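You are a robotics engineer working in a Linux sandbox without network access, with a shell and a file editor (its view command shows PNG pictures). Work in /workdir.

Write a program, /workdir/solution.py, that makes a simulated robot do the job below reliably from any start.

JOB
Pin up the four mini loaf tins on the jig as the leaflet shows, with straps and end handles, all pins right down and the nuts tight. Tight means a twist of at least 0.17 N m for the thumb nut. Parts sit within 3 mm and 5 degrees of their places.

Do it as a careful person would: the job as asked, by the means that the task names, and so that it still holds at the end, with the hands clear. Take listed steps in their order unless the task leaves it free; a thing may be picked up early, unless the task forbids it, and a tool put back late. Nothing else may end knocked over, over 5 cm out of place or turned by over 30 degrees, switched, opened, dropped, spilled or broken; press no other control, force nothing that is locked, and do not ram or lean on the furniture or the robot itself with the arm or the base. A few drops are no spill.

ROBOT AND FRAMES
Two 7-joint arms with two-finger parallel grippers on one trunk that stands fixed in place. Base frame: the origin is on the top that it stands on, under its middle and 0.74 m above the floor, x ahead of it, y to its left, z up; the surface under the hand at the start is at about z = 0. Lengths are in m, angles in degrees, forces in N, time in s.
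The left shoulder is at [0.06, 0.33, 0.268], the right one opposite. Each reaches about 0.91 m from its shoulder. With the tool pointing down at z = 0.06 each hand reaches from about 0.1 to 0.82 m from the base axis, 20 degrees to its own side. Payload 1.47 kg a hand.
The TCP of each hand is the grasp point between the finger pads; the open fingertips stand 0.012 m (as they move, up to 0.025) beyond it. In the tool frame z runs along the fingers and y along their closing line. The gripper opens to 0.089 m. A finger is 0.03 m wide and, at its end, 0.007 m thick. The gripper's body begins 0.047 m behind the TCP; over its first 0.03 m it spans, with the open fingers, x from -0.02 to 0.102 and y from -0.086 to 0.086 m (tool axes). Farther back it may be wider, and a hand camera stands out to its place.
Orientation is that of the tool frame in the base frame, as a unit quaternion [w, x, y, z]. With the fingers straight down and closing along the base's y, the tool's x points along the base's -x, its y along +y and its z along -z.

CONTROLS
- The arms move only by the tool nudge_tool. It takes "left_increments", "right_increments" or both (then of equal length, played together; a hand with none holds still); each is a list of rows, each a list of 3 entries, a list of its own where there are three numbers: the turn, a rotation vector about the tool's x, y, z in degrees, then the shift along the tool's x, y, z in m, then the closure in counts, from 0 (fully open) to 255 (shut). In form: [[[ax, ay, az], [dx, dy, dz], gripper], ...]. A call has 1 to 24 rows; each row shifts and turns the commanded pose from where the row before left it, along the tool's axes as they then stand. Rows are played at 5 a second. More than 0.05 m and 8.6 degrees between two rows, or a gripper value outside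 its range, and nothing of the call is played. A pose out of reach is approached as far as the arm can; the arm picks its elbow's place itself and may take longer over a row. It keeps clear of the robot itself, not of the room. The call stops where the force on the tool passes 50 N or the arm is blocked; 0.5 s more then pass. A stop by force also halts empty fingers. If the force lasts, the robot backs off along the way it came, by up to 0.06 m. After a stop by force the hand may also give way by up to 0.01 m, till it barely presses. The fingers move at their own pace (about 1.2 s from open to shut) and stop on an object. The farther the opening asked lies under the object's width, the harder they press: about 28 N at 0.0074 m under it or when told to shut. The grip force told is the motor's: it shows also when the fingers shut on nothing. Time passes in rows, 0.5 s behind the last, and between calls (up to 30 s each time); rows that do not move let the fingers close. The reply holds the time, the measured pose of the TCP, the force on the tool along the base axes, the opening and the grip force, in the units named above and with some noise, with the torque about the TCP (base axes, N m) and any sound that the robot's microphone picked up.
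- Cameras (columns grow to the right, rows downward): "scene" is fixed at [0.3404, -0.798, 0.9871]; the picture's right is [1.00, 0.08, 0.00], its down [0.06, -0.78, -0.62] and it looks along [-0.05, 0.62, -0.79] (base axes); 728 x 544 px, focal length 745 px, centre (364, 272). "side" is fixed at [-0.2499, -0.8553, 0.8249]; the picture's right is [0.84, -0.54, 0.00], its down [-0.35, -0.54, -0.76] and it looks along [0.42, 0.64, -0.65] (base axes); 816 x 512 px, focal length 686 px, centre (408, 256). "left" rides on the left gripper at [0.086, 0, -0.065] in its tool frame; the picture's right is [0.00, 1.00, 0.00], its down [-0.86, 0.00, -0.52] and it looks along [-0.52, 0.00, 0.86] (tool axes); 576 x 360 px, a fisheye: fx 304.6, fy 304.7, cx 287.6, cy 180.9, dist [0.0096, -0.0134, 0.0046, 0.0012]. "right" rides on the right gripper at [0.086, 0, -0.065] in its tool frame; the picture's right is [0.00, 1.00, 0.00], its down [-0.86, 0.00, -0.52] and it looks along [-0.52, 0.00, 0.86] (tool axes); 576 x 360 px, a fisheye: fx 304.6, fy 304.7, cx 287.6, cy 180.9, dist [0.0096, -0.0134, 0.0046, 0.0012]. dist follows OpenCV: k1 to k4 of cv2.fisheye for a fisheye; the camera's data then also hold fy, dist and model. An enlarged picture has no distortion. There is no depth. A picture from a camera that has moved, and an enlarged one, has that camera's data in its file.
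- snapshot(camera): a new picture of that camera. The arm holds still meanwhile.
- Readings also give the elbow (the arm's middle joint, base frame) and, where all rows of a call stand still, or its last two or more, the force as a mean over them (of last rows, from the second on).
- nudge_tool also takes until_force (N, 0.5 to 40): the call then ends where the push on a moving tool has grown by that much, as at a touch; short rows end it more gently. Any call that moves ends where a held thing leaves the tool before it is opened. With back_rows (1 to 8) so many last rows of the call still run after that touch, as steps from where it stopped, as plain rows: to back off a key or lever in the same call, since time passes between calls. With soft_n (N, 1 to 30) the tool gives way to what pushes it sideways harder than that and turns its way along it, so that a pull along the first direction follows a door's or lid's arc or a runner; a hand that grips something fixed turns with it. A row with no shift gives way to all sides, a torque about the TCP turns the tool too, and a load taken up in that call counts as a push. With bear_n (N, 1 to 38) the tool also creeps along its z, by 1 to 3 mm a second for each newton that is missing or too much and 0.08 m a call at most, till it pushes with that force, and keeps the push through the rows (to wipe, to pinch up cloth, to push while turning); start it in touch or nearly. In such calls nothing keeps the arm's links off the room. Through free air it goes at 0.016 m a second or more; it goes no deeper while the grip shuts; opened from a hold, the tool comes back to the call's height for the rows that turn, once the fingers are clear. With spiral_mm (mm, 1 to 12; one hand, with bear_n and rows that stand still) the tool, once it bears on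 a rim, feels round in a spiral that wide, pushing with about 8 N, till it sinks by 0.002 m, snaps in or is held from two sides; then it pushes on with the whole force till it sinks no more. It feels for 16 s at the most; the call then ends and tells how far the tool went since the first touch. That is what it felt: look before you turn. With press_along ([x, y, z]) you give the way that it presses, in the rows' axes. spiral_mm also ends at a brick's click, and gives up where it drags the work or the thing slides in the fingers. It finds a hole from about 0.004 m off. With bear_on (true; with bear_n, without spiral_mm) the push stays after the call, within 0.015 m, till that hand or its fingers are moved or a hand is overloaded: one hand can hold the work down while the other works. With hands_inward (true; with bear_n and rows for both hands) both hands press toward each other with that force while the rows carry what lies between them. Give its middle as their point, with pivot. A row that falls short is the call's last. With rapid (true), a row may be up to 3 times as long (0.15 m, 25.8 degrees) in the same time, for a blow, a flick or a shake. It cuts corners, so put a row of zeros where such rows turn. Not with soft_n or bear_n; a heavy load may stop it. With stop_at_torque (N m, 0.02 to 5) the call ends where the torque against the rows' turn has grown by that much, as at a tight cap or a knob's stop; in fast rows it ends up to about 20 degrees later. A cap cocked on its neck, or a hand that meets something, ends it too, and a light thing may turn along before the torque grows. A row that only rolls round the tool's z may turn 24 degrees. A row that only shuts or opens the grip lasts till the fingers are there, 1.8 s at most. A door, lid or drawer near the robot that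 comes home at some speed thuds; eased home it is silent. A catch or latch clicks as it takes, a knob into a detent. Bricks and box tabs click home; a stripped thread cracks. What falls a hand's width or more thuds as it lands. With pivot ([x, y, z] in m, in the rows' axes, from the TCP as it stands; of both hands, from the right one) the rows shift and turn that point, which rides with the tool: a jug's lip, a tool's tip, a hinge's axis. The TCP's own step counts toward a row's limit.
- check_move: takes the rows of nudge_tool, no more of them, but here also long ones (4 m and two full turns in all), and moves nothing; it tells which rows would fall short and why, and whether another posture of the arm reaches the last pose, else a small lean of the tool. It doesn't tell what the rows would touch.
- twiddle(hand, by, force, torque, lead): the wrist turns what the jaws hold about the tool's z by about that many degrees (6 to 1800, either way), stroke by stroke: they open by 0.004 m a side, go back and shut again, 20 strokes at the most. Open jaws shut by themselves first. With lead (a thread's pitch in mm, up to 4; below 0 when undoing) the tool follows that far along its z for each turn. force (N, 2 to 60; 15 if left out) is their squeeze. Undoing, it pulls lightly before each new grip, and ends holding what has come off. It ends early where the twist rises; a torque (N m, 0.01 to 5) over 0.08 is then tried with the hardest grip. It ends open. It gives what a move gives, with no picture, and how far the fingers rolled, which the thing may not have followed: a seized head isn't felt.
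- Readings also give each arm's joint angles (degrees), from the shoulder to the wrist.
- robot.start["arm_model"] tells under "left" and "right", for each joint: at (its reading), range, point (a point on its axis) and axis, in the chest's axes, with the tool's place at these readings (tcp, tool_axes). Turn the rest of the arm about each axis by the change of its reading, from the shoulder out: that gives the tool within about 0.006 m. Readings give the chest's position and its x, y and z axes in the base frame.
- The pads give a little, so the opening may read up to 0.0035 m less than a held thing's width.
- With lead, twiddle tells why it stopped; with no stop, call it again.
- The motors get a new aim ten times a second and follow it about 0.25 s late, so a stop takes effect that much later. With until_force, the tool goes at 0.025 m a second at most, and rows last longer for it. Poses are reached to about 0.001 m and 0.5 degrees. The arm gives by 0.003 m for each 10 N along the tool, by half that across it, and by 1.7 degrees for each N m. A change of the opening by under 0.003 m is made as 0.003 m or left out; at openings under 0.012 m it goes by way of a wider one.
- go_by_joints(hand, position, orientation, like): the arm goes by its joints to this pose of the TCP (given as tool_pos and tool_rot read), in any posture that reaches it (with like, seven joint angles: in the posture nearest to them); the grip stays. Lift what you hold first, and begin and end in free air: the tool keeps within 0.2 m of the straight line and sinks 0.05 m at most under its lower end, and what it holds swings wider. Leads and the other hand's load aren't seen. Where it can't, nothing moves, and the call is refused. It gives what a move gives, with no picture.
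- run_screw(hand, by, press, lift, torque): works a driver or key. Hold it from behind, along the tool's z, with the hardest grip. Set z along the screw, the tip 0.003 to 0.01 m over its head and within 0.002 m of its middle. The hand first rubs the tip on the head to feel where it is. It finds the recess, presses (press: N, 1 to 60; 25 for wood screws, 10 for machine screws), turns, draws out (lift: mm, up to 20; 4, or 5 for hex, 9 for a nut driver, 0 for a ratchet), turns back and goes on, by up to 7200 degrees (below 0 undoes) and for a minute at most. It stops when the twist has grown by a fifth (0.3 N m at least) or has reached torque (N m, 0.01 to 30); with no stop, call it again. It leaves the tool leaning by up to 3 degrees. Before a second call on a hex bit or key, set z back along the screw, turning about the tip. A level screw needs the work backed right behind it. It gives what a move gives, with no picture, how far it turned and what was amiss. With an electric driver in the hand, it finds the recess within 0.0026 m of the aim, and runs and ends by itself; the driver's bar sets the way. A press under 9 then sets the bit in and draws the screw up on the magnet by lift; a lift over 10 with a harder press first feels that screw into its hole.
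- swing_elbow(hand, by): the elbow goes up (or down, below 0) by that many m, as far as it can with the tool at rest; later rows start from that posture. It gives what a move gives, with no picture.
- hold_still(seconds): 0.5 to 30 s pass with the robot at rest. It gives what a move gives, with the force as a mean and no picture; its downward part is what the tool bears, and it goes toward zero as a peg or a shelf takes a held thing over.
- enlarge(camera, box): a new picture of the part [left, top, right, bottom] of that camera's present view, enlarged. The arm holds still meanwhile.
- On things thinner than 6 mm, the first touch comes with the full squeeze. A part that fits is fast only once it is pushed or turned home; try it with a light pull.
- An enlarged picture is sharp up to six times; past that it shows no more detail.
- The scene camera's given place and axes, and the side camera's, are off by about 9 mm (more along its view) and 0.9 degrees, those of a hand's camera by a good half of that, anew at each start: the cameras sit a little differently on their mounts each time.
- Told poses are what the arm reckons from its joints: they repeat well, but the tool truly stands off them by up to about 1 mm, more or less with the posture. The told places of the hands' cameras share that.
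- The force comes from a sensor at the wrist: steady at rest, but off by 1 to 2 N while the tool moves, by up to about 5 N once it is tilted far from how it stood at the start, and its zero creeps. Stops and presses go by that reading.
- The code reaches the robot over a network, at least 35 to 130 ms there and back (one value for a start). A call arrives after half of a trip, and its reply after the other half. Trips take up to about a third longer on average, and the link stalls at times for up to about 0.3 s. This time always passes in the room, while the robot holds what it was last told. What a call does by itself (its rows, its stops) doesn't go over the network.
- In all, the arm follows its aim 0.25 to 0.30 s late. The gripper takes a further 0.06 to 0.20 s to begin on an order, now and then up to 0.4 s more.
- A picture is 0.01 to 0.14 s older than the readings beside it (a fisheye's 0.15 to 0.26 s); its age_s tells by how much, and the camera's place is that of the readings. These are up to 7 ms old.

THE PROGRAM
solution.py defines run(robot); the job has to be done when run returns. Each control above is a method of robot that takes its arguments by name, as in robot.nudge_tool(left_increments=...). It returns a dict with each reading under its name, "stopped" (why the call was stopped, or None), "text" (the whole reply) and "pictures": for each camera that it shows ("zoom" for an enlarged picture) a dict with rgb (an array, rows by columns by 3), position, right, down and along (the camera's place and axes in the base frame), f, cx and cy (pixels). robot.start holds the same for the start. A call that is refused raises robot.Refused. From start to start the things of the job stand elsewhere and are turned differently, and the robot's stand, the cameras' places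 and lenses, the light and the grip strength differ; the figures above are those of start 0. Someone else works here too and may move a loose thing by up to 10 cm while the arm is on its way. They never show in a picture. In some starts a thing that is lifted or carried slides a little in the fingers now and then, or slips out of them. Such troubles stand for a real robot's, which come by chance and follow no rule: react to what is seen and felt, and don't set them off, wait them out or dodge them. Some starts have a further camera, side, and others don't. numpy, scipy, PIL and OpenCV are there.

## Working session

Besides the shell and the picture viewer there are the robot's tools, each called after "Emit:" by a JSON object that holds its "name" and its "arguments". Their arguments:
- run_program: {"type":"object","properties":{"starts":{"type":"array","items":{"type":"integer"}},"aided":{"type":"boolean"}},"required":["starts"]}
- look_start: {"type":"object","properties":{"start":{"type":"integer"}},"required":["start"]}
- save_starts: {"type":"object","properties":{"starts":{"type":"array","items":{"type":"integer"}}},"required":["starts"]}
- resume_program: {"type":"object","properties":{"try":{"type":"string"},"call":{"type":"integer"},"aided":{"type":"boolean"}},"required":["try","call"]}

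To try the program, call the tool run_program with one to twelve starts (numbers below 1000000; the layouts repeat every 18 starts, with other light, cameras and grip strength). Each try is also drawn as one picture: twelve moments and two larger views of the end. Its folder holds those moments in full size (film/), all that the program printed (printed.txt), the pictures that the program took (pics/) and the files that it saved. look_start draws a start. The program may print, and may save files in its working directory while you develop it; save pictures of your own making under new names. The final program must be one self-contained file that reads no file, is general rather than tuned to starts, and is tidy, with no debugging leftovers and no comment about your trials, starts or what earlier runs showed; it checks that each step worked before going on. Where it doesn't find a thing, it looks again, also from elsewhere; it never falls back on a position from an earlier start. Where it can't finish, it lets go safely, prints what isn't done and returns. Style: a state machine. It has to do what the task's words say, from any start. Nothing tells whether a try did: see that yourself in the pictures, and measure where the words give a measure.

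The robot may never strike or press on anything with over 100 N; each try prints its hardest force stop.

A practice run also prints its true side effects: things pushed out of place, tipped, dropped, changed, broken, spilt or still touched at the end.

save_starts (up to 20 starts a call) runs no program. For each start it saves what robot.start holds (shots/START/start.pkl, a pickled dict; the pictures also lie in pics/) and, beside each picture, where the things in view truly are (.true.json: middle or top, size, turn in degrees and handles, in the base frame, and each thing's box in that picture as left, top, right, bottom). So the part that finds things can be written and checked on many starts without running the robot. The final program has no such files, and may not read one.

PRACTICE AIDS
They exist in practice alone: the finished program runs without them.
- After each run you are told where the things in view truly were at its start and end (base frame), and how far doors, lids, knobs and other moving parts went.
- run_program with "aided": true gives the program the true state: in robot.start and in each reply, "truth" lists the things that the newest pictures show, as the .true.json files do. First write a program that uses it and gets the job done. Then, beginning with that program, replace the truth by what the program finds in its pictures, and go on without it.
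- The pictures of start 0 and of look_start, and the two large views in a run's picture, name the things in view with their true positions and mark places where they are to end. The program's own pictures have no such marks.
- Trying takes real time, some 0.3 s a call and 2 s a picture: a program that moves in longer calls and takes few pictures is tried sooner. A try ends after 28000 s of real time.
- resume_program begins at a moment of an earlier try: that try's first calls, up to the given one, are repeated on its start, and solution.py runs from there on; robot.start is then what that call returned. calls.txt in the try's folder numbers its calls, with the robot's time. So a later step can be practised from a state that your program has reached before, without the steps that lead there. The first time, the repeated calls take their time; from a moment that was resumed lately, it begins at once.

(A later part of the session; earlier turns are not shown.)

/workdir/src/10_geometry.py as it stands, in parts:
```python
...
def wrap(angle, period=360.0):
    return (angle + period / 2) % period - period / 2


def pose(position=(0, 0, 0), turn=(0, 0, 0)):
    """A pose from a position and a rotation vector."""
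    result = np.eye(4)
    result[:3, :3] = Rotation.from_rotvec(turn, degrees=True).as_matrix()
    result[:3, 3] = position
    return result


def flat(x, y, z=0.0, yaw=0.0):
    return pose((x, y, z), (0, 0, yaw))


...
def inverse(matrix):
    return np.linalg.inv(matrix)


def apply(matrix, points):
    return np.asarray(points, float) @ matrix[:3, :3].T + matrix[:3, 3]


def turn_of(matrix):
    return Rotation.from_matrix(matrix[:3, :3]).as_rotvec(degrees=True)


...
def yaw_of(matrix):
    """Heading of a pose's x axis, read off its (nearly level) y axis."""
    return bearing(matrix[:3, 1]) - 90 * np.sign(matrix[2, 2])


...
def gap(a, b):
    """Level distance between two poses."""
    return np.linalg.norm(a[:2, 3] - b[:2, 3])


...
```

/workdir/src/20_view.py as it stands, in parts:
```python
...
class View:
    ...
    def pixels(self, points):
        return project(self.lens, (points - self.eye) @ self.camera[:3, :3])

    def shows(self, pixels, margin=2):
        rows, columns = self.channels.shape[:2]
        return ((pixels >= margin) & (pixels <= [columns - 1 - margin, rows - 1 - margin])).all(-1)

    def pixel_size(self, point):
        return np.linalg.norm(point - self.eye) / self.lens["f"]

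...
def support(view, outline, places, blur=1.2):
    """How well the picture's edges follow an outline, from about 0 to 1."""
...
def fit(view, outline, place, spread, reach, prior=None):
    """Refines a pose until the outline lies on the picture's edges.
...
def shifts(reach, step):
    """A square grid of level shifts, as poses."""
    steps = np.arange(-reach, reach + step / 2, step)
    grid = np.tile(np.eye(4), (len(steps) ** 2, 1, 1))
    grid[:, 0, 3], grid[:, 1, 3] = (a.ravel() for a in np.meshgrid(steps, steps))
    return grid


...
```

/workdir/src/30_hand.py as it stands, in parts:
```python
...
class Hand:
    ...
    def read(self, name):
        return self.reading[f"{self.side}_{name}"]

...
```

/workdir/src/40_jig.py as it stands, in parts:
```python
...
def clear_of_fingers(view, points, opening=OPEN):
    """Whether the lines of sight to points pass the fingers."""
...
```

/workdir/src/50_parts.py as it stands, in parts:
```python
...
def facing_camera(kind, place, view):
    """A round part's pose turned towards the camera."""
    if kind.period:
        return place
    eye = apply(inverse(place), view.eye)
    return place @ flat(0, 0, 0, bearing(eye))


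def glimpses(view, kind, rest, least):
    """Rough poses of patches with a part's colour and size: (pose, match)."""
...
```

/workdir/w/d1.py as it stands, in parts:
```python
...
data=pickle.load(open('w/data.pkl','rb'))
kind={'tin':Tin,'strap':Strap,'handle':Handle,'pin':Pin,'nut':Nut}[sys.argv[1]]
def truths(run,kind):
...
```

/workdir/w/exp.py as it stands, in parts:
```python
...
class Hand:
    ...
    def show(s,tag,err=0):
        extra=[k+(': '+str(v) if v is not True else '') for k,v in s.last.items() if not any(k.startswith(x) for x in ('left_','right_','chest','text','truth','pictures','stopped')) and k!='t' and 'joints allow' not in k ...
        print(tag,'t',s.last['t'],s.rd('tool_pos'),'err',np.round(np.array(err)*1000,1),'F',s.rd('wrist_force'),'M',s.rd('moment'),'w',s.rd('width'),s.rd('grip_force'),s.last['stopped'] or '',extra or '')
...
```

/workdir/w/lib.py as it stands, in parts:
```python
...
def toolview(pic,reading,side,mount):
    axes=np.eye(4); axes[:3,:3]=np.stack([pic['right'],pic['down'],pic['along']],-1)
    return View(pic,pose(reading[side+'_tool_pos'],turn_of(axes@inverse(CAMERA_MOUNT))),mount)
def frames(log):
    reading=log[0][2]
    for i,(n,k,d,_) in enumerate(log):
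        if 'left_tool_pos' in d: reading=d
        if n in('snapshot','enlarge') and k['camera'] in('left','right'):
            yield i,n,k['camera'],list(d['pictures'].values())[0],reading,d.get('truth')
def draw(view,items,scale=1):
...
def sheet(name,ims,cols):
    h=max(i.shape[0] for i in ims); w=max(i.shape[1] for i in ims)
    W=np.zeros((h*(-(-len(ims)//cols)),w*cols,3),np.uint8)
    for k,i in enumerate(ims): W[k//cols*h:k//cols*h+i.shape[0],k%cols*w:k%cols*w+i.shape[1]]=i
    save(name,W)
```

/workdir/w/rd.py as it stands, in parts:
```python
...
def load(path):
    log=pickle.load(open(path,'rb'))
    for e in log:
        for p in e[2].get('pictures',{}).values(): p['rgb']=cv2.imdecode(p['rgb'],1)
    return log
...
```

```bash
cd /workdir; cat >> src/50_parts.py <<'E'


def in_sight(view, kind, place, opening):
    """The samples of a part's outline that the picture shows past the fingers."""
    points = apply(place, kind.outline[:, :3])
    return kind.outline[view.shows(view.pixels(points), 4) & clear_of_fingers(view, points, opening)]


def likeness(view, outline, place):
    """Support for a part: its holes and its other edges must both show."""
    main = outline[:, 6] == 1
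    if main.sum() < 14:
        return 0.0
    scores = [support(view, group, place) for group in (outline[main], outline[~main]) if len(group)]
    return min(np.mean(scores), 1.25 * min(scores))


def pin_down(view, kind, place, reach, turn, opening):
    """A resting part's exact pose near an expected one: (pose, likeness)."""
    place = facing_camera(kind, place, view)
    outline = in_sight(view, kind, place, opening)
    if len(outline) < 20:
        return place, 0.0
    size = view.pixel_size(place[:3, 3])
    step = max(1.3 * size, reach / 9)
    count = int(np.ceil(np.radians(turn) * kind.half[0] / step)) if kind.period else 0
    tries = np.vstack([place @ shifts(reach, step) @ flat(0, 0, 0, yaw)
                       for yaw in np.linspace(-turn, turn, 2 * count + 1) * (count > 0)])
    best = tries[support(view, outline[::2], tries, np.clip(round(step / size), 1, 4) * 1.2).argmax()]
    spread = (0.003, 0.003, 0, 0, 0, 3 if kind.period else 0)
    found = fit(view, in_sight(view, kind, best, opening), best, spread, max(1.2 * step, 0.0007))
    return found, likeness(view, in_sight(view, kind, found, opening), found)


def spot(view, kind, rest, opening):
    """All parts of a kind that a picture shows resting at this height."""
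    found = []
    for place, _ in glimpses(view, kind, rest, 0.45):
        starts = [place] if kind.period != 360 else [
            place @ flat(0, 0, 0, yaw) @ flat(0, -0.003) for yaw in (0, 180)]
        found.append(max((pin_down(view, kind, start, 0.008, min(0.5 / kind.half[0], 9), opening)
                          for start in starts), key=lambda entry: entry[1]))
    parts = []
    for place, score in sorted(found, key=lambda entry: -entry[1]):
        if score > 0.3 and all(gap(place, other) > 1.8 * kind.half[1] for other,_ in parts):
            parts.append((place,score))
    return parts
E
cat > w/d2.py <<'E'
__name__='x'
exec(open('/workdir/w/d1.py').read())
for run,D in data.items():
    for i,n,cam,pic,rd,_ in list(frames(load(f'runs/{run}/log.pkl')))[1:]:
        if n!='snapshot': continue
        v=toolview(pic,rd,cam,D['mounts'][cam]); t0=time.time()
        g=spot(v,kind,kind.rest,rd[cam+'_width']); T=truths(run,kind); dt=time.time()-t0
        vis=[t for t in T if v.shows(v.pixels(apply(t,[(a*kind.half[0]*(0.5 if kind is Strap else 1),b*kind.half[1],kind.top) for a in(-1,1) for b in(-1,1)]))).all()]
        hit=[]
        for t in vis:
            m=[(round(float(s),2),round(float(gap(p,t))*1000,1),round(wrap(yaw_of(p)-yaw_of(t),kind.period)) if kind.period else 0) for p,s in g if gap(p,t)<0.015]
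            hit.append(m[0] if m else ('miss',round(float(np.linalg.norm(v.eye-t[:3,3])),2)))
        print(run,i,'%.1fs'%dt,hit,'false',[(round(float(s),2),*np.round(p[:2,3]-(0.3,D['y0']),2).tolist()) for p,s in g if all(gap(p,t)>0.015 for t in T)][:3])
E
python3 w/d2.py tin > w/o1.txt & python3 w/d2.py handle > w/o2.txt; wait; cat w/o1.txt w/o2.txt
```

```text
011_start1 26 0.6s [(0.72, 7.4, 0), (0.84, 4.5, 0), (0.83, 4.3, 0)] false [(0.31, 0.12, -0.11)]
011_start1 29 0.4s [('miss', 0.37), (0.86, 1.9, -1)] false []
011_start1 32 0.6s [('miss', 0.46), (0.61, 3.5, 0)] false [(0.38, 0.12, 0.13)]
011_start1 54 0.4s [] false [(0.37, 0.12, -0.37)]
011_start1 57 0.2s [] false [(0.46, 0.15, -0.28), (0.34, -0.29, -0.06)]
011_start1 60 0.5s [] false [(0.61, 0.18, -0.27), (0.44, 0.12, -0.36)]
011_start2 26 0.5s [(0.82, 1.5, 0), (0.82, 1.2, 0), (0.76, 1.3, 0), (0.84, 1.0, 0)] false []
011_start2 29 0.4s [(0.75, 1.5, 0), (0.82, 0.6, 0)] false []
011_start2 32 0.7s [('miss', 0.45), ('miss', 0.56)] false [(0.48, 0.14, -0.21), (0.48, -0.18, -0.31), (0.39, 0.12, -0.13)]
011_start2 55 0.6s [] false [(0.43, 0.14, -0.63), (0.33, 0.08, -0.17)]
011_start2 58 0.3s [] false [(0.36, 0.16, -0.34), (0.33, 0.11, -0.25)]
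011_start2 61 0.7s [] false [(0.61, 0.19, -0.32), (0.48, 0.13, -0.23)]
011_start5 26 0.6s [(0.76, 1.0, -1), (0.88, 1.0, 1), (0.8, 0.2, 0)] false []
011_start5 29 0.5s [(0.72, 1.3, 0), (0.78, 1.1, 0)] false []
011_start5 32 0.6s [(0.64, 1.5, -4), ('miss', 0.58)] false [(0.66, 0.18, -0.21), (0.42, -0.19, -0.31), (0.37, 0.13, -0.13)]
011_start5 54 0.6s [] false [(0.35, 0.16, -0.36), (0.33, -0.04, -0.58), (0.31, -0.12, -0.14)]
011_start5 57 0.3s [] false [(0.37, 0.23, -0.18)]
011_start5 60 0.6s [] false [(0.46, 0.15, -0.35), (0.31, -0.25, -0.09)]
011_start11 26 0.7s [(0.74, 1.2, 0), (0.88, 1.7, 0)] false []
011_start11 29 0.6s [(0.8, 0.4, 0), (0.78, 1.3, 0)] false []
011_start11 32 0.8s [(0.41, 3.8, -7), ('miss', 0.58)] false [(0.39, 0.01, 0.0), (0.34, 0.13, -0.13)]
011_start11 54 0.5s [] false []
011_start11 57 0.4s [] false [(0.34, 0.1, -0.38), (0.34, 0.24, -0.18)]
011_start11 60 0.8s [('miss', 0.66)] false [(0.44, 0.14, -0.36), (0.36, 0.13, -0.27)]
011_start14 26 0.7s [(0.78, 1.3, 0), (0.8, 1.7, 0), (0.79, 1.9, -1), (0.89, 1.6, 0)] false []
011_start14 29 0.6s [(0.81, 1.2, 0), (0.82, 1.4, 0), (0.86, 1.2, 0)] false []
011_start14 32 0.7s [('miss', 0.48)] false [(0.4, -0.19, -0.31)]
011_start14 54 0.6s [] false [(0.42, 0.2, -0.35)]
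011_start14 57 0.4s [] false [(0.4, 0.16, -0.36)]
011_start14 60 0.7s [] false [(0.61, 0.2, -0.35), (0.5, 0.19, -0.29)]
010_start4 26 0.7s [(0.81, 2.1, 0), (0.86, 1.4, 0), (0.76, 2.4, 0), (0.78, 2.6, 0)] false [(0.37, 0.16, 0.09), (0.36, 0.1, 0.09), (0.3, 0.31, 0.02)]
010_start4 29 0.5s [(0.78, 1.7, 0), (0.88, 0.3, 1), (0.84, 1.6, 0)] false [(0.31, -0.06, 0.16)]
010_start4 32 0.6s [] false [(0.36, 0.13, -0.13), (0.36, 0.25, 0.43)]
010_start4 35 0.5s [] false [(0.32, 0.14, -0.27), (0.31, 0.16, -0.34), (0.3, 0.05, -0.17)]
010_start4 38 0.4s [] false [(0.42, 0.14, -0.34), (0.35, 0.12, -0.27), (0.33, 0.15, -0.04)]
010_start4 41 0.7s [] false [(0.42, 0.16, -0.34), (0.38, 0.14, -0.26), (0.37, 0.14, 0.14)]
010_start16 25 0.6s [(0.82, 2.7, 0), (0.81, 2.2, -1), (0.84, 0.8, 0)] false []
010_start16 28 0.7s [(0.79, 2.5, 0), (0.79, 1.3, 0)] false [(0.48, 0.09, 0.15)]
010_start16 31 0.8s [(0.47, 2.5, 2), ('miss', 0.54)] false [(0.51, 0.14, -0.21), (0.46, 0.13, -0.28), (0.44, 0.13, -0.13)]
010_start16 34 0.5s [] false [(0.38, 0.14, -0.32), (0.33, -0.01, -0.51)]
010_start16 37 0.4s [] false [(0.63, 0.12, -0.26)]
010_start16 40 0.7s [('miss', 0.64)] false [(0.4, 0.13, -0.26), (0.35, 0.13, -0.32), (0.31, -0.05, 0.13)]
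011_start0 25 0.7s [('miss', 0.56), (0.84, 1.4, 0), (0.78, 0.5, 0), (0.82, 1.2, -2)] false [(0.32, -0.37, -0.13)]
011_start1 26 0.8s [] false [(0.59, 0.17, 0.14), (0.49, 0.12, 0.14), (0.36, 0.07, 0.25)]
011_start1 29 0.5s [] false [(0.43, -0.05, 0.44), (0.33, -0.05, 0.15)]
011_start1 32 1.0s [] false [(0.61, 0.12, 0.15), (0.58, 0.12, -0.15), (0.52, 0.17, 0.15)]
011_start1 54 0.9s [(0.93, 1.4, 0), (0.93, 0.5, 1)] false [(0.6, 0.17, -0.14), (0.43, 0.17, 0.01), (0.32, -0.04, -0.52)]
011_start1 57 0.9s [(0.82, 0.8, 0), (0.89, 0.6, 0)] false [(0.69, 0.13, -0.13), (0.34, 0.04, -0.19)]
011_start1 60 0.9s [(0.85, 1.4, 0)] false [(0.4, 0.12, 0.0), (0.36, 0.12, -0.14), (0.32, 0.12, -0.08)]
011_start2 26 1.0s [] false [(0.58, 0.17, 0.14), (0.45, 0.12, 0.14), (0.41, -0.2, 0.14)]
011_start2 29 0.7s [] false [(0.36, -0.41, 0.22), (0.34, -0.32, -0.16), (0.33, -0.06, 0.43)]
011_start2 32 0.9s [] false [(0.62, 0.12, 0.15), (0.54, 0.11, -0.15), (0.54, 0.17, -0.15)]
011_start2 55 1.1s [(0.89, 1.5, 0), (0.95, 1.0, 0)] false [(0.62, 0.16, -0.14), (0.37, 0.16, 0.03), (0.33, -0.12, -0.37)]
011_start2 58 1.1s [(0.68, 0.4, 0), (0.82, 0.2, 0)] false [(0.68, 0.13, -0.14), (0.34, 0.2, -0.59), (0.33, 0.01, -0.19)]
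011_start2 61 1.0s [] false [(0.44, 0.12, -0.14), (0.38, 0.12, 0.0)]
011_start5 26 1.1s [] false [(0.59, 0.17, 0.14), (0.48, 0.12, 0.14), (0.3, 0.22, 0.09)]
011_start5 29 0.7s [] false [(0.4, -0.41, 0.19), (0.31, -0.05, 0.15)]
011_start5 32 1.3s [] false [(0.61, 0.12, 0.15), (0.6, 0.16, -0.15), (0.51, 0.11, -0.15)]
011_start5 54 1.3s [(0.94, 0.4, 0), (0.92, 0.7, 0)] false [(0.62, 0.11, -0.14), (0.56, 0.16, -0.14), (0.43, 0.16, 0.02)]
011_start5 57 1.2s [('miss', 0.37), (0.86, 0.7, 0)] false [(0.74, 0.13, -0.14), (0.34, -0.33, -0.0)]
011_start5 60 0.9s [(0.86, 0.1, 0)] false [(0.42, 0.12, -0.14), (0.4, 0.12, 0.0), (0.32, 0.12, -0.08)]
011_start11 26 1.0s [] false [(0.6, 0.17, 0.14), (0.5, 0.16, 0.06), (0.43, 0.12, 0.14)]
011_start11 29 0.9s [] false [(0.37, -0.08, 0.36), (0.32, -0.41, 0.2), (0.32, -0.05, 0.15)]
011_start11 32 1.3s [] false [(0.56, 0.11, -0.15), (0.56, 0.12, 0.16), (0.48, 0.17, -0.15)]
011_start11 54 1.3s [(0.93, 1.2, -1), (0.94, 0.5, 0)] false [(0.55, 0.17, -0.14), (0.37, 0.17, 0.01), (0.33, -0.14, -0.53)]
011_start11 57 1.2s [(0.86, 1.4, -1), (0.87, 1.0, 0)] false [(0.76, 0.12, -0.13), (0.42, -0.34, 0.0), (0.32, -0.07, -0.16)]
011_start11 60 1.1s [(0.92, 0.6, 0), (0.9, 0.9, -1)] false [(0.57, 0.11, -0.14), (0.39, 0.12, 0.02)]
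011_start14 26 1.0s [] false [(0.61, 0.17, 0.14), (0.58, 0.12, 0.14), (0.49, 0.16, -0.02)]
011_start14 29 1.2s [] false [(0.4, -0.09, 0.3), (0.39, 0.03, 0.47), (0.34, -0.41, 0.2)]
011_start14 32 1.2s [] false [(0.6, 0.12, 0.15), (0.56, 0.12, -0.15), (0.54, 0.17, -0.15)]
011_start14 54 1.3s [(0.92, 0.4, 0), (0.94, 0.9, 1)] false [(0.61, 0.11, -0.14), (0.58, 0.16, -0.14), (0.55, 0.16, 0.09)]
011_start14 57 1.1s [(0.84, 1.2, 1), (0.86, 0.6, 0)] false [(0.72, 0.13, -0.14), (0.32, 0.04, -0.19)]
011_start14 60 1.0s [] false [(0.46, 0.12, -0.14), (0.41, 0.13, -0.0), (0.37, 0.12, -0.08)]
010_start4 26 1.0s [] false [(0.58, 0.12, 0.14), (0.5, 0.13, 0.06), (0.47, 0.17, 0.14)]
010_start4 29 1.1s [] false [(0.4, 0.02, 0.43), (0.34, -0.15, 0.46), (0.33, -0.06, 0.16)]
010_start4 32 1.2s [] false [(0.59, 0.17, -0.15), (0.52, 0.17, 0.15), (0.52, 0.12, 0.15)]
010_start4 35 1.0s [(0.91, 1.1, 0), (0.9, 0.6, -1)] false [(0.71, 0.17, -0.14), (0.57, 0.12, -0.14), (0.37, -0.15, -0.29)]
010_start4 38 1.2s [(0.85, 0.7, 0), (0.86, 1.4, 0)] false [(0.66, 0.13, -0.14), (0.49, 0.18, -0.14), (0.4, 0.17, 0.01)]
010_start4 41 1.0s [(0.82, 1.5, 0), (0.77, 2.0, 0)] false [(0.64, 0.17, -0.14), (0.57, 0.12, -0.14), (0.51, 0.17, 0.0)]
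010_start16 25 1.0s [] false [(0.61, 0.17, 0.14), (0.55, -0.25, 0.16), (0.53, 0.12, 0.14)]
010_start16 28 1.0s [] false [(0.53, 0.13, 0.14), (0.46, 0.17, 0.14), (0.45, 0.12, 0.08)]
010_start16 31 1.2s [(0.88, 1.2, 0), (0.79, 1.9, 0)] false [(0.62, 0.17, -0.15), (0.51, 0.17, 0.15), (0.46, 0.12, -0.15)]
010_start16 34 1.1s [(0.94, 1.8, 0), (0.92, 1.8, 0)] false [(0.43, 0.17, -0.14), (0.41, 0.17, 0.01), (0.32, -0.14, -0.53)]
010_start16 37 1.1s [(0.85, 2.2, 0)] false [(0.4, -0.07, -0.17), (0.33, -0.0, -0.53), (0.33, -0.02, -0.21)]
010_start16 40 1.0s [(0.88, 2.6, 0), (0.8, 2.1, -1)] false [(0.61, 0.17, -0.14), (0.5, 0.12, -0.14), (0.49, 0.12, -0.06)]
011_start0 25 1.1s [] false [(0.46, 0.12, 0.14), (0.43, -0.08, 0.43), (0.41, 0.12, 0.06)]
```

```bash
cd /workdir; python3 w/d2.py strap > w/o1.txt & python3 w/d2.py pin > w/o2.txt; wait; python3 w/d2.py nut > w/o3.txt; grep -v '\[\] false \[\]' w/o1.txt | cut -c1-200; grep -v '\[\] false \[\]' w/o2.txt | sed 's/, 0)/)/g' | cut -c1-260;  grep -v '\[\] false \[\]' w/o3.txt | sed 's/, 0)/)/g'| cut -c1-200
```

```text
011_start1 26 2.1s [(0.81, 4.6, 0), (0.81, 4.3, 0)] false []
011_start1 32 2.1s [(0.91, 2.7, 0), (0.91, 2.5, 0)] false [(0.34, 0.12, 0.21)]
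011_start1 54 1.5s [(0.52, 2.1, 0), (0.77, 1.7, 0)] false []
011_start1 60 1.9s [(0.89, 1.1, 0)] false [(0.46, 0.12, 0.14), (0.32, 0.12, 0.06)]
011_start2 26 2.0s [(0.86, 1.1, 0), (0.88, 0.9, 0)] false [(0.5, 0.12, 0.08)]
011_start2 32 1.9s [(0.91, 1.3, 0), (0.92, 0.8, 0)] false [(0.33, 0.12, -0.06)]
011_start2 55 1.5s [(0.71, 1.7, 0), (0.79, 1.2, 0)] false [(0.46, 0.17, -0.08), (0.37, 0.17, -0.15), (0.31, 0.12, -0.06)]
011_start2 61 1.7s [] false [(0.4, 0.12, 0.14)]
011_start5 26 1.7s [(0.86, 1.1, 0), (0.88, 1.2, 0)] false []
011_start5 32 1.4s [(0.93, 0.6, 0), (0.92, 0.3, 0)] false [(0.33, 0.17, -0.06)]
011_start5 57 1.1s [] false [(0.36, -0.06, -0.18)]
011_start5 60 1.7s [(0.89, 0.4, 0)] false []
011_start11 26 1.4s [(0.86, 1.0, 0), (0.88, 0.9, 0)] false []
011_start11 29 1.1s [] false [(0.32, -0.03, 0.53)]
011_start11 32 1.4s [(0.93, 0.2, 0), (0.91, 1.0, 0)] false []
011_start11 54 1.0s [(0.72, 2.3, 0), (0.8, 2.3, 0)] false []
011_start11 60 1.7s [] false [(0.37, 0.12, 0.14)]
011_start14 26 1.9s [(0.86, 1.1, 0), (0.88, 0.9, 0)] false [(0.67, 0.17, -0.08), (0.5, 0.12, 0.08)]
011_start14 32 1.8s [(0.92, 0.8, 0), (0.92, 1.1, 0)] false []
011_start14 60 1.7s [] false [(0.38, 0.12, 0.14)]
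010_start4 26 1.4s [] false [(0.53, 0.12, 0.08), (0.34, -0.38, 0.35)]
010_start4 29 1.2s [] false [(0.3, -0.06, -0.13)]
010_start4 32 1.3s [(0.88, 2.2, 0), (0.89, 1.9, 0)] false []
010_start4 38 1.3s [(0.73, 0.8, 0)] false []
010_start4 41 1.8s [(0.43, 0.8, 0), (0.7, 0.8, 0)] false []
010_start16 25 1.6s [('miss', 0.52), (0.74, 2.7, 0)] false []
010_start16 28 1.6s [(0.71, 2.2, 0)] false [(0.49, 0.12, 0.08), (0.37, 0.15, -0.1), (0.32, 0.11, -0.15)]
010_start16 31 1.7s [(0.88, 1.4, 0), (0.88, 1.7, 0)] false [(0.41, 0.12, 0.16), (0.39, 0.17, -0.16), (0.37, 0.12, -0.14)]
010_start16 34 1.3s [(0.83, 2.8, 0), (0.87, 2.6, 0)] false [(0.58, 0.17, -0.08), (0.52, 0.12, -0.08), (0.39, 0.12, -0.16)]
011_start0 25 1.6s [] false [(0.46, 0.12, -0.14)]
011_start1 26 0.1s [('miss', 0.72), ('miss', 0.75), ('miss', 0.7)] false [(0.31, 0.22, 0.03)]
011_start1 29 0.1s [] false [(0.41, -0.04, 0.18)]
011_start1 32 0.3s [(0.48, 11.1), (0.45, 12.0), (0.57, 2.7), (0.45, 12.5), ('miss', 0.43), (0.45, 12.7), ('miss', 0.41), (0.64, 2.2)] false [(0.67, 0.04, -0.24), (0.54, -0.0, -0.24), (0.53, 0.0, -0.32)]
011_start1 54 0.2s [('miss', 0.4), (0.67, 1.4), ('miss', 0.37), (0.73, 1.2), (0.73, 1.0), (0.75, 1.0), (0.74, 0.8)] false [(0.64, -0.04, -0.51), (0.6, -0.04, -0.48), (0.55, -0.06, -0.51)]
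011_start1 57 0.2s [(0.78, 0.4), (0.79, 0.3), (0.83, 0.3), (0.83, 0.1), (0.76, 0.3), (0.78, 0.3), (0.84, 0.2), (0.83, 0.1)] false []
011_start1 60 0.3s [(0.66, 1.3), (0.6, 0.6), (0.7, 1.0), (0.64, 2.9), (0.71, 1.3), (0.69, 1.0), (0.72, 1.4), (0.69, 2.5)] false [(0.43, -0.06, -0.5), (0.41, -0.02, -0.45), (0.37, -0.04, -0.34)]
011_start2 26 0.1s [('miss', 0.72), ('miss', 0.75), ('miss', 0.7)] false [(0.36, 0.05, 0.07)]
011_start2 29 0.1s [] false [(0.6, -0.04, 0.18)]
011_start2 32 0.3s [(0.46, 11.7), (0.64, 2.7), (0.48, 5.4), (0.4, 11.2), (0.7, 1.7), (0.44, 5.7), ('miss', 0.42), (0.45, 10.1)] false [(0.63, 0.03, -0.24), (0.48, -0.04, -0.32), (0.45, -0.01, -0.32)]
011_start2 55 0.2s [(0.65, 1.5), (0.73, 1.7), (0.71, 2.2), (0.75, 1.3), (0.72, 1.7), (0.76, 1.6), (0.75, 1.5)] false [(0.61, -0.04, -0.51), (0.41, -0.08, -0.3), (0.32, -0.06, -0.52)]
011_start2 58 0.2s [(0.85, 0.8), (0.83, 1.0), (0.84, 0.7), (0.87, 0.6), (0.78, 0.7), (0.86, 0.5), (0.83, 0.5), (0.82, 0.5)] false []
011_start2 61 0.2s [(0.69, 1.6), (0.64, 3.5), (0.7, 1.6), (0.62, 3.6), (0.74, 1.8), (0.71, 1.6), (0.69, 1.7), (0.74, 1.4)] false [(0.54, -0.04, -0.48), (0.45, -0.08, -0.51), (0.44, -0.04, -0.34)]
011_start5 26 0.1s [('miss', 0.73), ('miss', 0.76), ('miss', 0.71)] false [(0.32, 0.05, 0.06)]
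011_start5 29 0.1s [] false [(0.55, -0.05, 0.14), (0.33, -0.04, 0.18)]
011_start5 32 0.2s [(0.58, 1.6), (0.39, 9.8), (0.61, 3.0), (0.34, 9.4), (0.65, 1.8), (0.43, 6.2), ('miss', 0.42), (0.39, 4.7)] false [(0.66, 0.03, -0.24), (0.47, -0.04, -0.33), (0.47, 0.0, -0.32)]
011_start5 54 0.2s [(0.58, 1.1), (0.34, 9.6), (0.71, 0.4), (0.69, 0.7), (0.73, 0.5), (0.73, 0.6)] false [(0.44, 0.23, -0.03), (0.42, -0.04, -0.48), (0.39, 0.05, -0.19)]
011_start5 57 0.1s [(0.8, 0.7), (0.8, 0.8), (0.84, 0.6), (0.85, 0.7), (0.8, 0.8), (0.78, 0.6), (0.84, 1.0), (0.8, 0.7)] false [(0.34, 0.03, -0.2)]
011_start5 60 0.2s [(0.64, 2.4), (0.62, 1.0), (0.66, 0.5), (0.68, 0.5), (0.69, 0.1), (0.68, 0.5), (0.71, 0.4), (0.71, 0.4)] false [(0.46, -0.08, -0.51), (0.41, -0.05, -0.5), (0.37, -0.35, -0.6)]
011_start11 26 0.1s [('miss', 0.72), ('miss', 0.75), ('miss', 0.7)] false []
011_start11 29 0.1s [] false [(0.77, -0.04, 0.18)]
011_start11 32 0.4s [(0.52, 6.8), (0.44, 6.9), (0.64, 0.8), ('miss', 0.48), (0.68, 0.4), (0.63, 0.5), ('miss', 0.42), (0.66, 0.7)] false [(0.62, 0.03, -0.24), (0.59, -0.09, -0.33), (0.48, -0.04, -0.32)]
011_start11 54 0.2s [(0.44, 6.5), (0.75, 1.3), (0.74, 1.2), (0.76, 1.5), (0.78, 0.7), (0.74, 1.2), (0.77, 0.7)] false [(0.62, -0.04, -0.51), (0.33, -0.06, -0.52), (0.31, 0.22, 0.0)]
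011_start11 57 0.1s [(0.86, 0.4), (0.84, 0.7), (0.85, 0.4), (0.92, 0.5), (0.85, 0.2), (0.88, 0.5), (0.85, 0.8), (0.85, 0.6)] false []
011_start11 60 0.3s [(0.69, 2.0), (0.66, 2.5), (0.7, 1.1), (0.66, 2.0), (0.7, 0.9), (0.72, 0.9), (0.75, 0.8), (0.72, 2.7)] false [(0.48, -0.08, -0.51), (0.4, -0.05, -0.49), (0.38, -0.08, -0.34)]
011_start14 26 0.1s [('miss', 0.73), ('miss', 0.77), ('miss', 0.72), ('miss', 0.76), ('miss', 0.71)] false [(0.3, 0.22, 0.12)]
011_start14 29 0.2s [] false [(0.43, -0.03, 0.17), (0.36, -0.04, 0.14), (0.35, -0.04, 0.18)]
011_start14 32 0.2s [(0.42, 12.3), (0.63, 0.5), (0.45, 8.3), (0.51, 9.1), ('miss', 0.45), (0.43, 6.2), ('miss', 0.43), (0.64, 0.7)] false [(0.67, 0.03, -0.24), (0.56, -0.01, -0.24), (0.42, -0.04, -0.32)]
011_start14 54 0.2s [(0.42, 11.9), (0.69, 1.0), (0.75, 0.7), (0.74, 0.8), (0.78, 0.4), (0.76, 0.7)] false [(0.58, -0.04, -0.48), (0.34, -0.08, -0.26), (0.31, 0.01, -0.34)]
011_start14 57 0.1s [(0.82, 0.2), (0.82, 0.7), (0.81, 0.7), (0.85, 0.7), (0.77, 0.8), (0.85, 0.7), (0.82, 0.5), (0.81, 0.5)] false []
011_start14 60 0.3s [(0.65, 0.9), (0.59, 2.3), (0.71, 1.0), (0.69, 0.7), (0.69, 0.2), (0.69, 0.6), (0.7, 0.6), (0.69, 0.6)] false [(0.54, -0.04, -0.48), (0.43, -0.08, -0.51), (0.41, -0.05, -0.5)]
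010_start4 29 0.2s [('miss', 0.65)] false [(0.47, -0.05, 0.0), (0.4, -0.04, -0.01)]
010_start4 32 0.2s [(0.42, 6.7), (0.6, 2.7), (0.62, 2.8), (0.34, 7.0), (0.49, 14.0), ('miss', 0.48), (0.68, 2.0), (0.66, 3.0)] false [(0.6, -0.04, -0.33), (0.52, -0.0, -0.33), (0.31, 0.43, 0.09)]
010_start4 35 0.2s [('miss', 0.34), ('miss', 0.32), (0.77, 1.4), ('miss', 0.29), (0.76, 0.7), (0.66, 0.8)] false [(0.54, -0.04, -0.49), (0.52, 0.23, -0.07), (0.49, -0.06, -0.5)]
010_start4 38 0.2s [(0.81, 1.6), (0.79, 1.3), (0.85, 0.7), (0.84, 1.2), (0.82, 0.7), (0.78, 0.7), (0.77, 0.8), (0.74, 1.1)] false [(0.5, 0.02, -0.19), (0.4, -0.08, -0.47), (0.38, -0.04, -0.19)]
010_start4 41 0.3s [(0.75, 2.0), (0.73, 2.5), (0.83, 2.1), (0.8, 1.8), (0.85, 1.4), (0.73, 1.6), (0.76, 1.4), (0.75, 1.1)] false [(0.54, -0.04, -0.51), (0.51, 0.23, -0.07), (0.38, 0.22, 0.03)]
010_start16 25 0.2s [] false [(0.41, 0.03, -0.01), (0.39, 0.14, 0.13), (0.31, 0.22, 0.03)]
010_start16 28 0.1s [('miss', 0.63)] false [(0.41, 0.08, 0.12), (0.4, 0.22, 0.13), (0.36, 0.08, -0.07)]
010_start16 31 0.3s [(0.59, 3.2), (0.44, 8.7), (0.63, 2.0), (0.62, 2.6), (0.68, 1.8), ('miss', 0.47), ('miss', 0.43), (0.36, 6.4)] false [(0.62, -0.08, -0.32), (0.62, -0.04, -0.32), (0.58, -0.01, -0.32)]
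010_start16 34 0.2s [(0.75, 0.7), (0.77, 1.1), (0.78, 0.8)] false [(0.63, -0.04, -0.48), (0.57, -0.04, -0.5), (0.51, -0.06, -0.5)]
010_start16 37 0.2s [(0.8, 2.0), (0.8, 1.8), (0.86, 1.2), (0.81, 1.0), (0.86, 1.4), (0.84, 1.1), (0.8, 1.1), (0.83, 1.3)] false [(0.43, -0.03, -0.46)]
010_start16 40 0.2s [(0.7, 1.4), (0.66, 1.6), (0.81, 2.2), (0.78, 1.7), (0.86, 2.6), (0.8, 2.2), (0.84, 2.2), (0.83, 1.5)] false [(0.51, -0.06, -0.48), (0.49, -0.04, -0.51), (0.39, -0.03, -0.46)]
011_start0 25 0.1s [] false [(0.52, 0.14, 0.11)]
011_start1 32 0.1s [(0.79, 3.4), (0.77, 3.1)] false [(0.58, 0.3, 0.03)]
011_start1 54 0.0s [('miss', 0.41), ('miss', 0.38), ('miss', 0.36), ('miss', 0.33)] false []
011_start1 57 0.1s [(0.93, 0.7), (0.9, 0.1), (0.88, 0.6), (0.9, 1.1)] false []
011_start1 60 0.1s [(0.9, 2.3), (0.91, 2.6), (0.78, 4.0), (0.76, 1.5)] false []
011_start2 32 0.1s [(0.83, 3.0), (0.84, 2.8)] false [(0.63, 0.3, 0.04), (0.32, 0.15, 0.09)]
011_start2 55 0.1s [('miss', 0.41), ('miss', 0.38), ('miss', 0.36), (0.7, 4.1)] false []
011_start2 58 0.1s [(0.92, 2.3), (0.92, 1.9), (0.95, 1.2), (0.92, 2.3)] false []
011_start2 61 0.1s [(0.91, 3.0), (0.91, 3.0), (0.92, 2.5), (0.79, 0.9)] false []
011_start5 32 0.1s [(0.84, 1.7), (0.81, 1.7)] false [(0.46, 0.29, 0.09)]
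011_start5 54 0.1s [(0.88, 0.8), (0.83, 1.3)] false []
011_start5 57 0.1s [(0.93, 1.2), (0.92, 0.5), (0.92, 0.8), (0.74, 2.2)] false []
011_start5 60 0.1s [(0.91, 1.4), (0.9, 1.5), (0.91, 1.9), (0.88, 1.3)] false []
011_start11 32 0.1s [(0.84, 1.0), (0.84, 1.5)] false []
011_start11 54 0.1s [('miss', 0.41), ('miss', 0.38), ('miss', 0.35), (0.74, 3.0)] false []
011_start11 57 0.1s [(0.95, 1.2), (0.86, 0.3), (0.91, 1.9), (0.82, 1.5)] false []
011_start11 60 0.1s [(0.93, 3.2), (0.92, 2.9), (0.93, 3.4), (0.87, 3.3)] false []
011_start14 29 0.1s [] false [(0.43, -0.03, 0.17)]
011_start14 32 0.1s [(0.77, 1.7), (0.82, 1.4), (0.79, 1.3)] false [(0.46, 0.29, 0.03), (0.41, 0.37, 0.25)]
011_start14 54 0.1s [(0.82, 1.5), (0.79, 2.8), (0.73, 1.4)] false []
011_start14 57 0.1s [(0.87, 1.3), (0.8, 1.7), (0.94, 1.5), (0.89, 1.4)] false []
011_start14 60 0.1s [(0.92, 2.0), (0.91, 1.8), (0.9, 1.2), (0.81, 0.5)] false []
010_start4 32 0.1s [(0.57, 2.4), (0.71, 2.3), (0.64, 2.5)] false [(0.79, 0.32, 0.01)]
010_start4 35 0.1s [(0.84, 0.3), (0.73, 0.5), (0.7, 3.1), (0.73, 0.9)] false []
010_start4 38 0.1s [(0.9, 1.8), (0.87, 0.2), (0.89, 1.6), (0.89, 1.9)] false [(0.49, 0.13, -0.12)]
010_start4 41 0.1s [(0.8, 2.7), (0.83, 0.7), (0.77, 2.5), (0.76, 3.0)] false [(0.3, 0.14, -0.1)]
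010_start16 25 0.1s [] false [(0.47, 0.34, -0.07)]
010_start16 28 0.1s [] false [(0.35, 0.13, 0.11)]
010_start16 31 0.1s [(0.74, 4.7), (0.66, 4.7), (0.68, 4.1)] false [(0.77, 0.33, 0.03)]
010_start16 34 0.1s [('miss', 0.34), ('miss', 0.32), (0.72, 3.5)] false []
010_start16 37 0.1s [(0.79, 1.3), (0.84, 0.9), (0.74, 1.4), (0.77, 1.5)] false []
010_start16 40 0.1s [(0.73, 1.7), (0.86, 2.1), (0.81, 0.8), (0.87, 1.3)] false [(0.34, 0.14, -0.11)]
```

```bash
cd /workdir; cat >> src/50_parts.py <<'E'


def in_grip(view, kind, expected, opening):
    """A held part's pose, which may have slid between the pads: (pose, likeness)."""
    expected = facing_camera(kind, expected, view)
    spread = (0.003, 0.0007, 0.002, 1, 2, 0.7 if kind.period else 0)

    def fitted(start):
        outline = in_sight(view, kind, start, opening)
        if len(outline) < 20:
            return start, 0.0
        found = fit(view, outline, start, spread, 0.0012, expected)
        return found, likeness(view, in_sight(view, kind, found, opening), found)

    slides = np.array([expected @ pose((x, y, z), (0, pitch, 0))
                       for x in np.arange(-0.012, 0.0121, 0.001) for y in (-0.001, 0, 0.001)
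                       for z in np.arange(-0.009, 0.0091, 0.003) for pitch in range(-12, 13, 4)])
    outline = in_sight(view, kind, expected, opening)[::2]
    best = slides[support(view, outline, slides, 2.4).argmax()]
    near, far = fitted(expected), fitted(best)
    return far if far[1] > near[1] + 0.05 else near
E
cat > w/d3.py <<'E'
exec(open('/workdir/w/lib.py').read())
import time
data=pickle.load(open('w/data.pkl','rb')); mount=data['010_start4']['mounts']['left']
ims=[]
for r in ('007','008','009'):
    log=load(f'runs/{r}_start4/log.pkl')
    for i,n,cam,pic,rd,tr in frames(log):
        w=rd['left_width']; f=rd['left_grip_force']
        if f<10: continue
        kind,dz={0:(Handle,0.031),1:(Pin,0.0555-0.025),2:(Strap,0.0365-0.0142),3:(Nut,0.0475-0.004),4:(Tin,0.046)}[int(np.argmin(np.abs(w-np.array([0.0023,0.0137,0.0201,0.0247,0.05]))))]
        if len(sys.argv)>1 and kind.__name__ not in sys.argv: continue
        v=toolview(pic,rd,cam,mount)
        exp=v.tool@pose((0,0,dz),(180,0,0))
        if kind is Handle: exp=exp@flat(0,0,0,180)@pose((0,-0.0178,0))
        t0=time.time(); p,s=in_grip(v,kind,exp,w); d=inverse(exp)@p
        T=[o for o in tr or [] if 'centre' in o and np.linalg.norm(np.array(o['centre'])-p[:3,3])<0.04]
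        print(r,i,kind.name,'%.1fs'%(time.time()-t0),'score %.2f'%s,'d',np.round(d[:3,3]*1000,1),np.round(turn_of(d),1),'z',rd['left_tool_pos'][2],p[:3,3],[(o['centre'],o['yaw'],o['tilt']) for o in T][:1])
        ims.append(draw(v,[(in_sight(v,kind,p,w),p,'%s %d'%(r,i),(0,255,0))]))
sheet('w/a.png',[cv2.resize(i,None,fx=0.8,fy=0.8) for i in ims[:16]],4)
E
python3 w/d3.py
```

```text
007 34 tin 0.1s score 0.14 d [-0.9  0.  -1.3] [-0.1  0.   0.4] z 0.1301 [0.1655 0.5078 0.0828] [([0.166, 0.509, 0.105], -8.0, 0)]
007 37 tin 0.1s score 0.24 d [ 0.3 -0.  -0.6] [-0.   0.3  0.3] z 0.0916 [0.3007 0.133  0.045 ] [([0.3, 0.133, 0.066], -90.0, 0)]
007 49 tin 0.2s score 0.06 d [-0.3  0.  -1.6] [-0.1 -0.1  0.4] z 0.1319 [0.1419 0.6924 0.0843] [([0.142, 0.692, 0.105], 137.0, 0)]
007 52 tin 0.2s score 0.03 d [-1.1  0.1 -2.1] [-0.1  0.2  0.4] z 0.091 [0.3002 0.2106 0.0429] [([0.301, 0.21, 0.065], 90.0, 0)]
007 64 tin 0.2s score 0.05 d [-0.5  0.1 -0.8] [-0.2  0.3  0.2] z 0.1313 [0.3677 0.5033 0.0845] [([0.369, 0.503, 0.106], -104.0, 0)]
007 67 tin 0.2s score 0.02 d [-1.6  0.1 -1.6] [-0.2  0.7  0.3] z 0.0917 [0.2987 0.2895 0.0441] [([0.3, 0.289, 0.066], -90.0, 0)]
007 79 tin 0.2s score 0.05 d [ 0.4 -0.  -0.7] [ 0.1 -0.4 -0.3] z 0.1311 [0.2925 0.6641 0.0844] [([0.294, 0.665, 0.106], -82.0, 0)]
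007 82 tin 0.2s score 0.05 d [-0.2  0.1 -1.3] [-0.2  0.9  0.3] z 0.0925 [0.3001 0.367  0.0452] [([0.302, 0.367, 0.067], -90.0, 0)]
007 94 strap 0.2s score 0.93 d [-1.3  0.1 -1. ] [-0.   0.2  0.3] z 0.1171 [0.4175 0.249  0.0938] [([0.417, 0.25, 0.096], -90.0, 0)]
007 97 strap 0.1s score 0.80 d [-1.   0.1 -0.6] [-0.  -0.   0.3] z 0.1041 [0.2683 0.249  0.0812] [([0.268, 0.249, 0.083], -90.0, 0)]
007 110 strap 0.2s score 0.92 d [-0.2  0.1 -0.7] [-0.   0.2  0.2] z 0.1167 [0.4654 0.2497 0.0937] [([0.465, 0.25, 0.096], -90.0, 0)]
007 113 strap 0.2s score 0.84 d [ 0.2  0.1 -0.1] [-0.  -0.1  0.3] z 0.1041 [0.3308 0.2504 0.0817] [([0.331, 0.251, 0.083], -90.0, 0)]
008 11 pin 0.1s score 0.82 d [-5.   0.2 -4.3] [-0.2 -4.7 -3.1] z 0.1359 [ 0.1906 -0.0049  0.1011] [([0.195, -0.005, 0.106], -90.0, 0)]
008 14 pin 0.1s score 0.93 d [-4.9  0.2 -4.2] [-0.8 -5.2 -3.1] z 0.1212 [0.2642 0.1333 0.0865] [([0.268, 0.133, 0.091], -90.0, 0)]
008 16 pin 0.1s score 0.90 d [-4.5  0.2 -3.9] [-0.1 -5.4 -3.1] z 0.093 [0.265  0.1331 0.0586] [([0.268, 0.133, 0.063], -90.0, 0)]
008 18 pin 0.1s score 0.77 d [-3.8  0.   3.8] [-0.1 -3.3 -3.1] z 0.0886 [0.266  0.1334 0.0619] [([0.268, 0.133, 0.063], -90.0, 0)]
008 31 pin 0.1s score 0.83 d [-3.4  0.2 -2.5] [ 0.3  2.2 -3.1] z 0.1356 [ 0.2336 -0.0047  0.1026] [([0.237, -0.005, 0.106], -90.0, 0)]
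008 34 pin 0.1s score 0.91 d [-4.3  0.2 -4.4] [ 0.  -5.3 -3.1] z 0.1211 [0.2651 0.2117 0.0862] [([0.269, 0.211, 0.091], -90.0, 0)]
008 36 pin 0.1s score 0.92 d [-4.3  0.2 -4.3] [-0.3 -5.2 -3.1] z 0.099 [0.2645 0.2116 0.0641] [([0.269, 0.25, 0.061], -90.0, 0)]
008 38 pin 0.2s score 0.89 d [-4.8  0.2 -2.9] [-0.3 -5.  -3.1] z 0.0918 [0.2648 0.2116 0.0584] [([0.269, 0.25, 0.061], -90.0, 0)]
008 51 pin 0.1s score 0.79 d [-4.1  0.2 -3.5] [-0.2  1.7 -3.1] z 0.1359 [ 0.2774 -0.0054  0.1019] [([0.28, -0.006, 0.105], -90.0, 0)]
008 54 pin 0.2s score 0.91 d [-5.   0.2 -5.3] [ 0.  -5.3 -3.1] z 0.1203 [0.2641 0.2913 0.0845] [([0.268, 0.291, 0.089], -90.0, 0)]
008 56 pin 0.2s score 0.92 d [-5.1  0.2 -5.4] [-0.4 -4.9 -3.1] z 0.1136 [0.2645 0.2912 0.0777] [([0.269, 0.291, 0.083], -90.0, 0)]
008 59 pin 0.1s score 0.10 d [ 1.4 -0.2  0.8] [-0.3 -1.9 -3.1] z 0.0878 [0.2723 0.2889 0.0581] [([0.3, 0.289, 0.039], -90.0, 0)]
008 72 pin 0.1s score 0.73 d [-2.7  0.2 -1.9] [ 0.1  2.1 -3.1] z 0.1359 [ 0.321  -0.0048  0.1035] [([0.324, -0.005, 0.106], -90.0, 0)]
008 75 pin 0.1s score 0.90 d [-3.7  0.2 -3.9] [ 0.1 -5.4 -3.1] z 0.122 [0.2676 0.3675 0.0876] [([0.272, 0.367, 0.092], -90.0, 0)]
008 77 pin 0.1s score 0.92 d [-3.8  0.3 -4. ] [ 0.2 -5.1 -3.1] z 0.1124 [0.2684 0.3675 0.0779] [([0.272, 0.367, 0.083], -90.0, 0)]
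008 80 pin 0.1s score 0.09 d [1.  0.1 0.7] [ 0.6  0.6 -3.1] z 0.0882 [0.2716 0.3669 0.0585] [([0.3, 0.367, 0.039], -89.0, 0)]
008 92 end handle 0.2s score 0.93 d [-0.5  0.1  1.3] [-0.1 -0.1 -0. ] z 0.131 [ 0.4473 -0.0147  0.1013] [([0.447, -0.018, 0.109], -96.0, 0)]
008 95 end handle 0.2s score 0.84 d [-0.1  0.1  0.6] [-0.1  0.2  0. ] z 0.1166 [0.3013 0.0741 0.0863] [([0.301, 0.071, 0.094], -90.0, 0)]
008 108 end handle 0.1s score 0.91 d [0.  0.1 0.7] [-0.1 -0.2 -0. ] z 0.1313 [ 0.4719 -0.0907  0.1011] [([0.473, -0.094, 0.109], -74.0, 0)]
008 111 end handle 0.2s score 0.68 d [0.1 0.1 0.6] [-0.   0.1  0. ] z 0.116 [0.2994 0.4263 0.0856] [([0.299, 0.429, 0.093], 90.0, 0)]
009 14 thumb nut 0.1s score -0.30 d [-2.2  0.2 -2.9] [-0.1 -0.9 -3.1] z 0.1369 [ 0.3218 -0.1047  0.0905] []
009 17 thumb nut 0.1s score -0.23 d [-2.3  0.2 -3.1] [-0.1 -1.2 -3.1] z 0.1283 [0.3297 0.0748 0.0817] [([0.301, 0.071, 0.071], -90.0, 0)]
009 20 thumb nut 0.1s score 0.05 d [ 0.1 -0.1 -0.3] [ 0.1 -0.4 -3.1] z 0.1117 [0.333  0.0734 0.0679] [([0.301, 0.071, 0.071], -90.0, 0)]
009 39 thumb nut 0.1s score -0.26 d [-2.3  0.2 -2.9] [-0.  -1.  -3.1] z 0.1374 [ 0.2785 -0.1048  0.091 ] []
009 42 thumb nut 0.2s score -0.27 d [-2.3  0.2 -3. ] [-0.1 -1.3 -3.1] z 0.1288 [0.2674 0.0742 0.0823] [([0.299, 0.072, 0.071], -90.0, 0)]
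009 45 thumb nut 0.2s score -0.27 d [-0.3  0.1  0.5] [-0.   1.9 -3.1] z 0.1142 [0.2709 0.074  0.0712] [([0.299, 0.072, 0.071], -90.0, 0)]
```

```bash
cd /workdir; cat > w/d4.py <<'E'
exec(open('/workdir/w/lib.py').read())
data=pickle.load(open('w/data.pkl','rb')); mount=data['010_start4']['mounts']['left']
ims=[]
for r,idx in (('007',(34,52)),('008',(11,34)),('009',(14,17))):
    log=load(f'runs/{r}_start4/log.pkl')
    for i,n,cam,pic,rd,tr in frames(log):
        if i not in idx: continue
        w=rd['left_width']
        kind,dz={0:(Handle,0.031),1:(Pin,0.0555-0.025),2:(Strap,0.0365-0.0142),3:(Nut,0.0475-0.004),4:(Tin,0.046)}[int(np.argmin(np.abs(w-np.array([0.0023,0.0137,0.0201,0.0247,0.05]))))]
        v=toolview(pic,rd,cam,mount); exp=v.tool@pose((0,0,dz),(180,0,0))
        ims.append(draw(v,[(kind.outline,exp,'',(0,255,0))],1.2))
sheet('w/a.png',ims,3)
E
python3 w/d4.py
```

```text
(no output)
```

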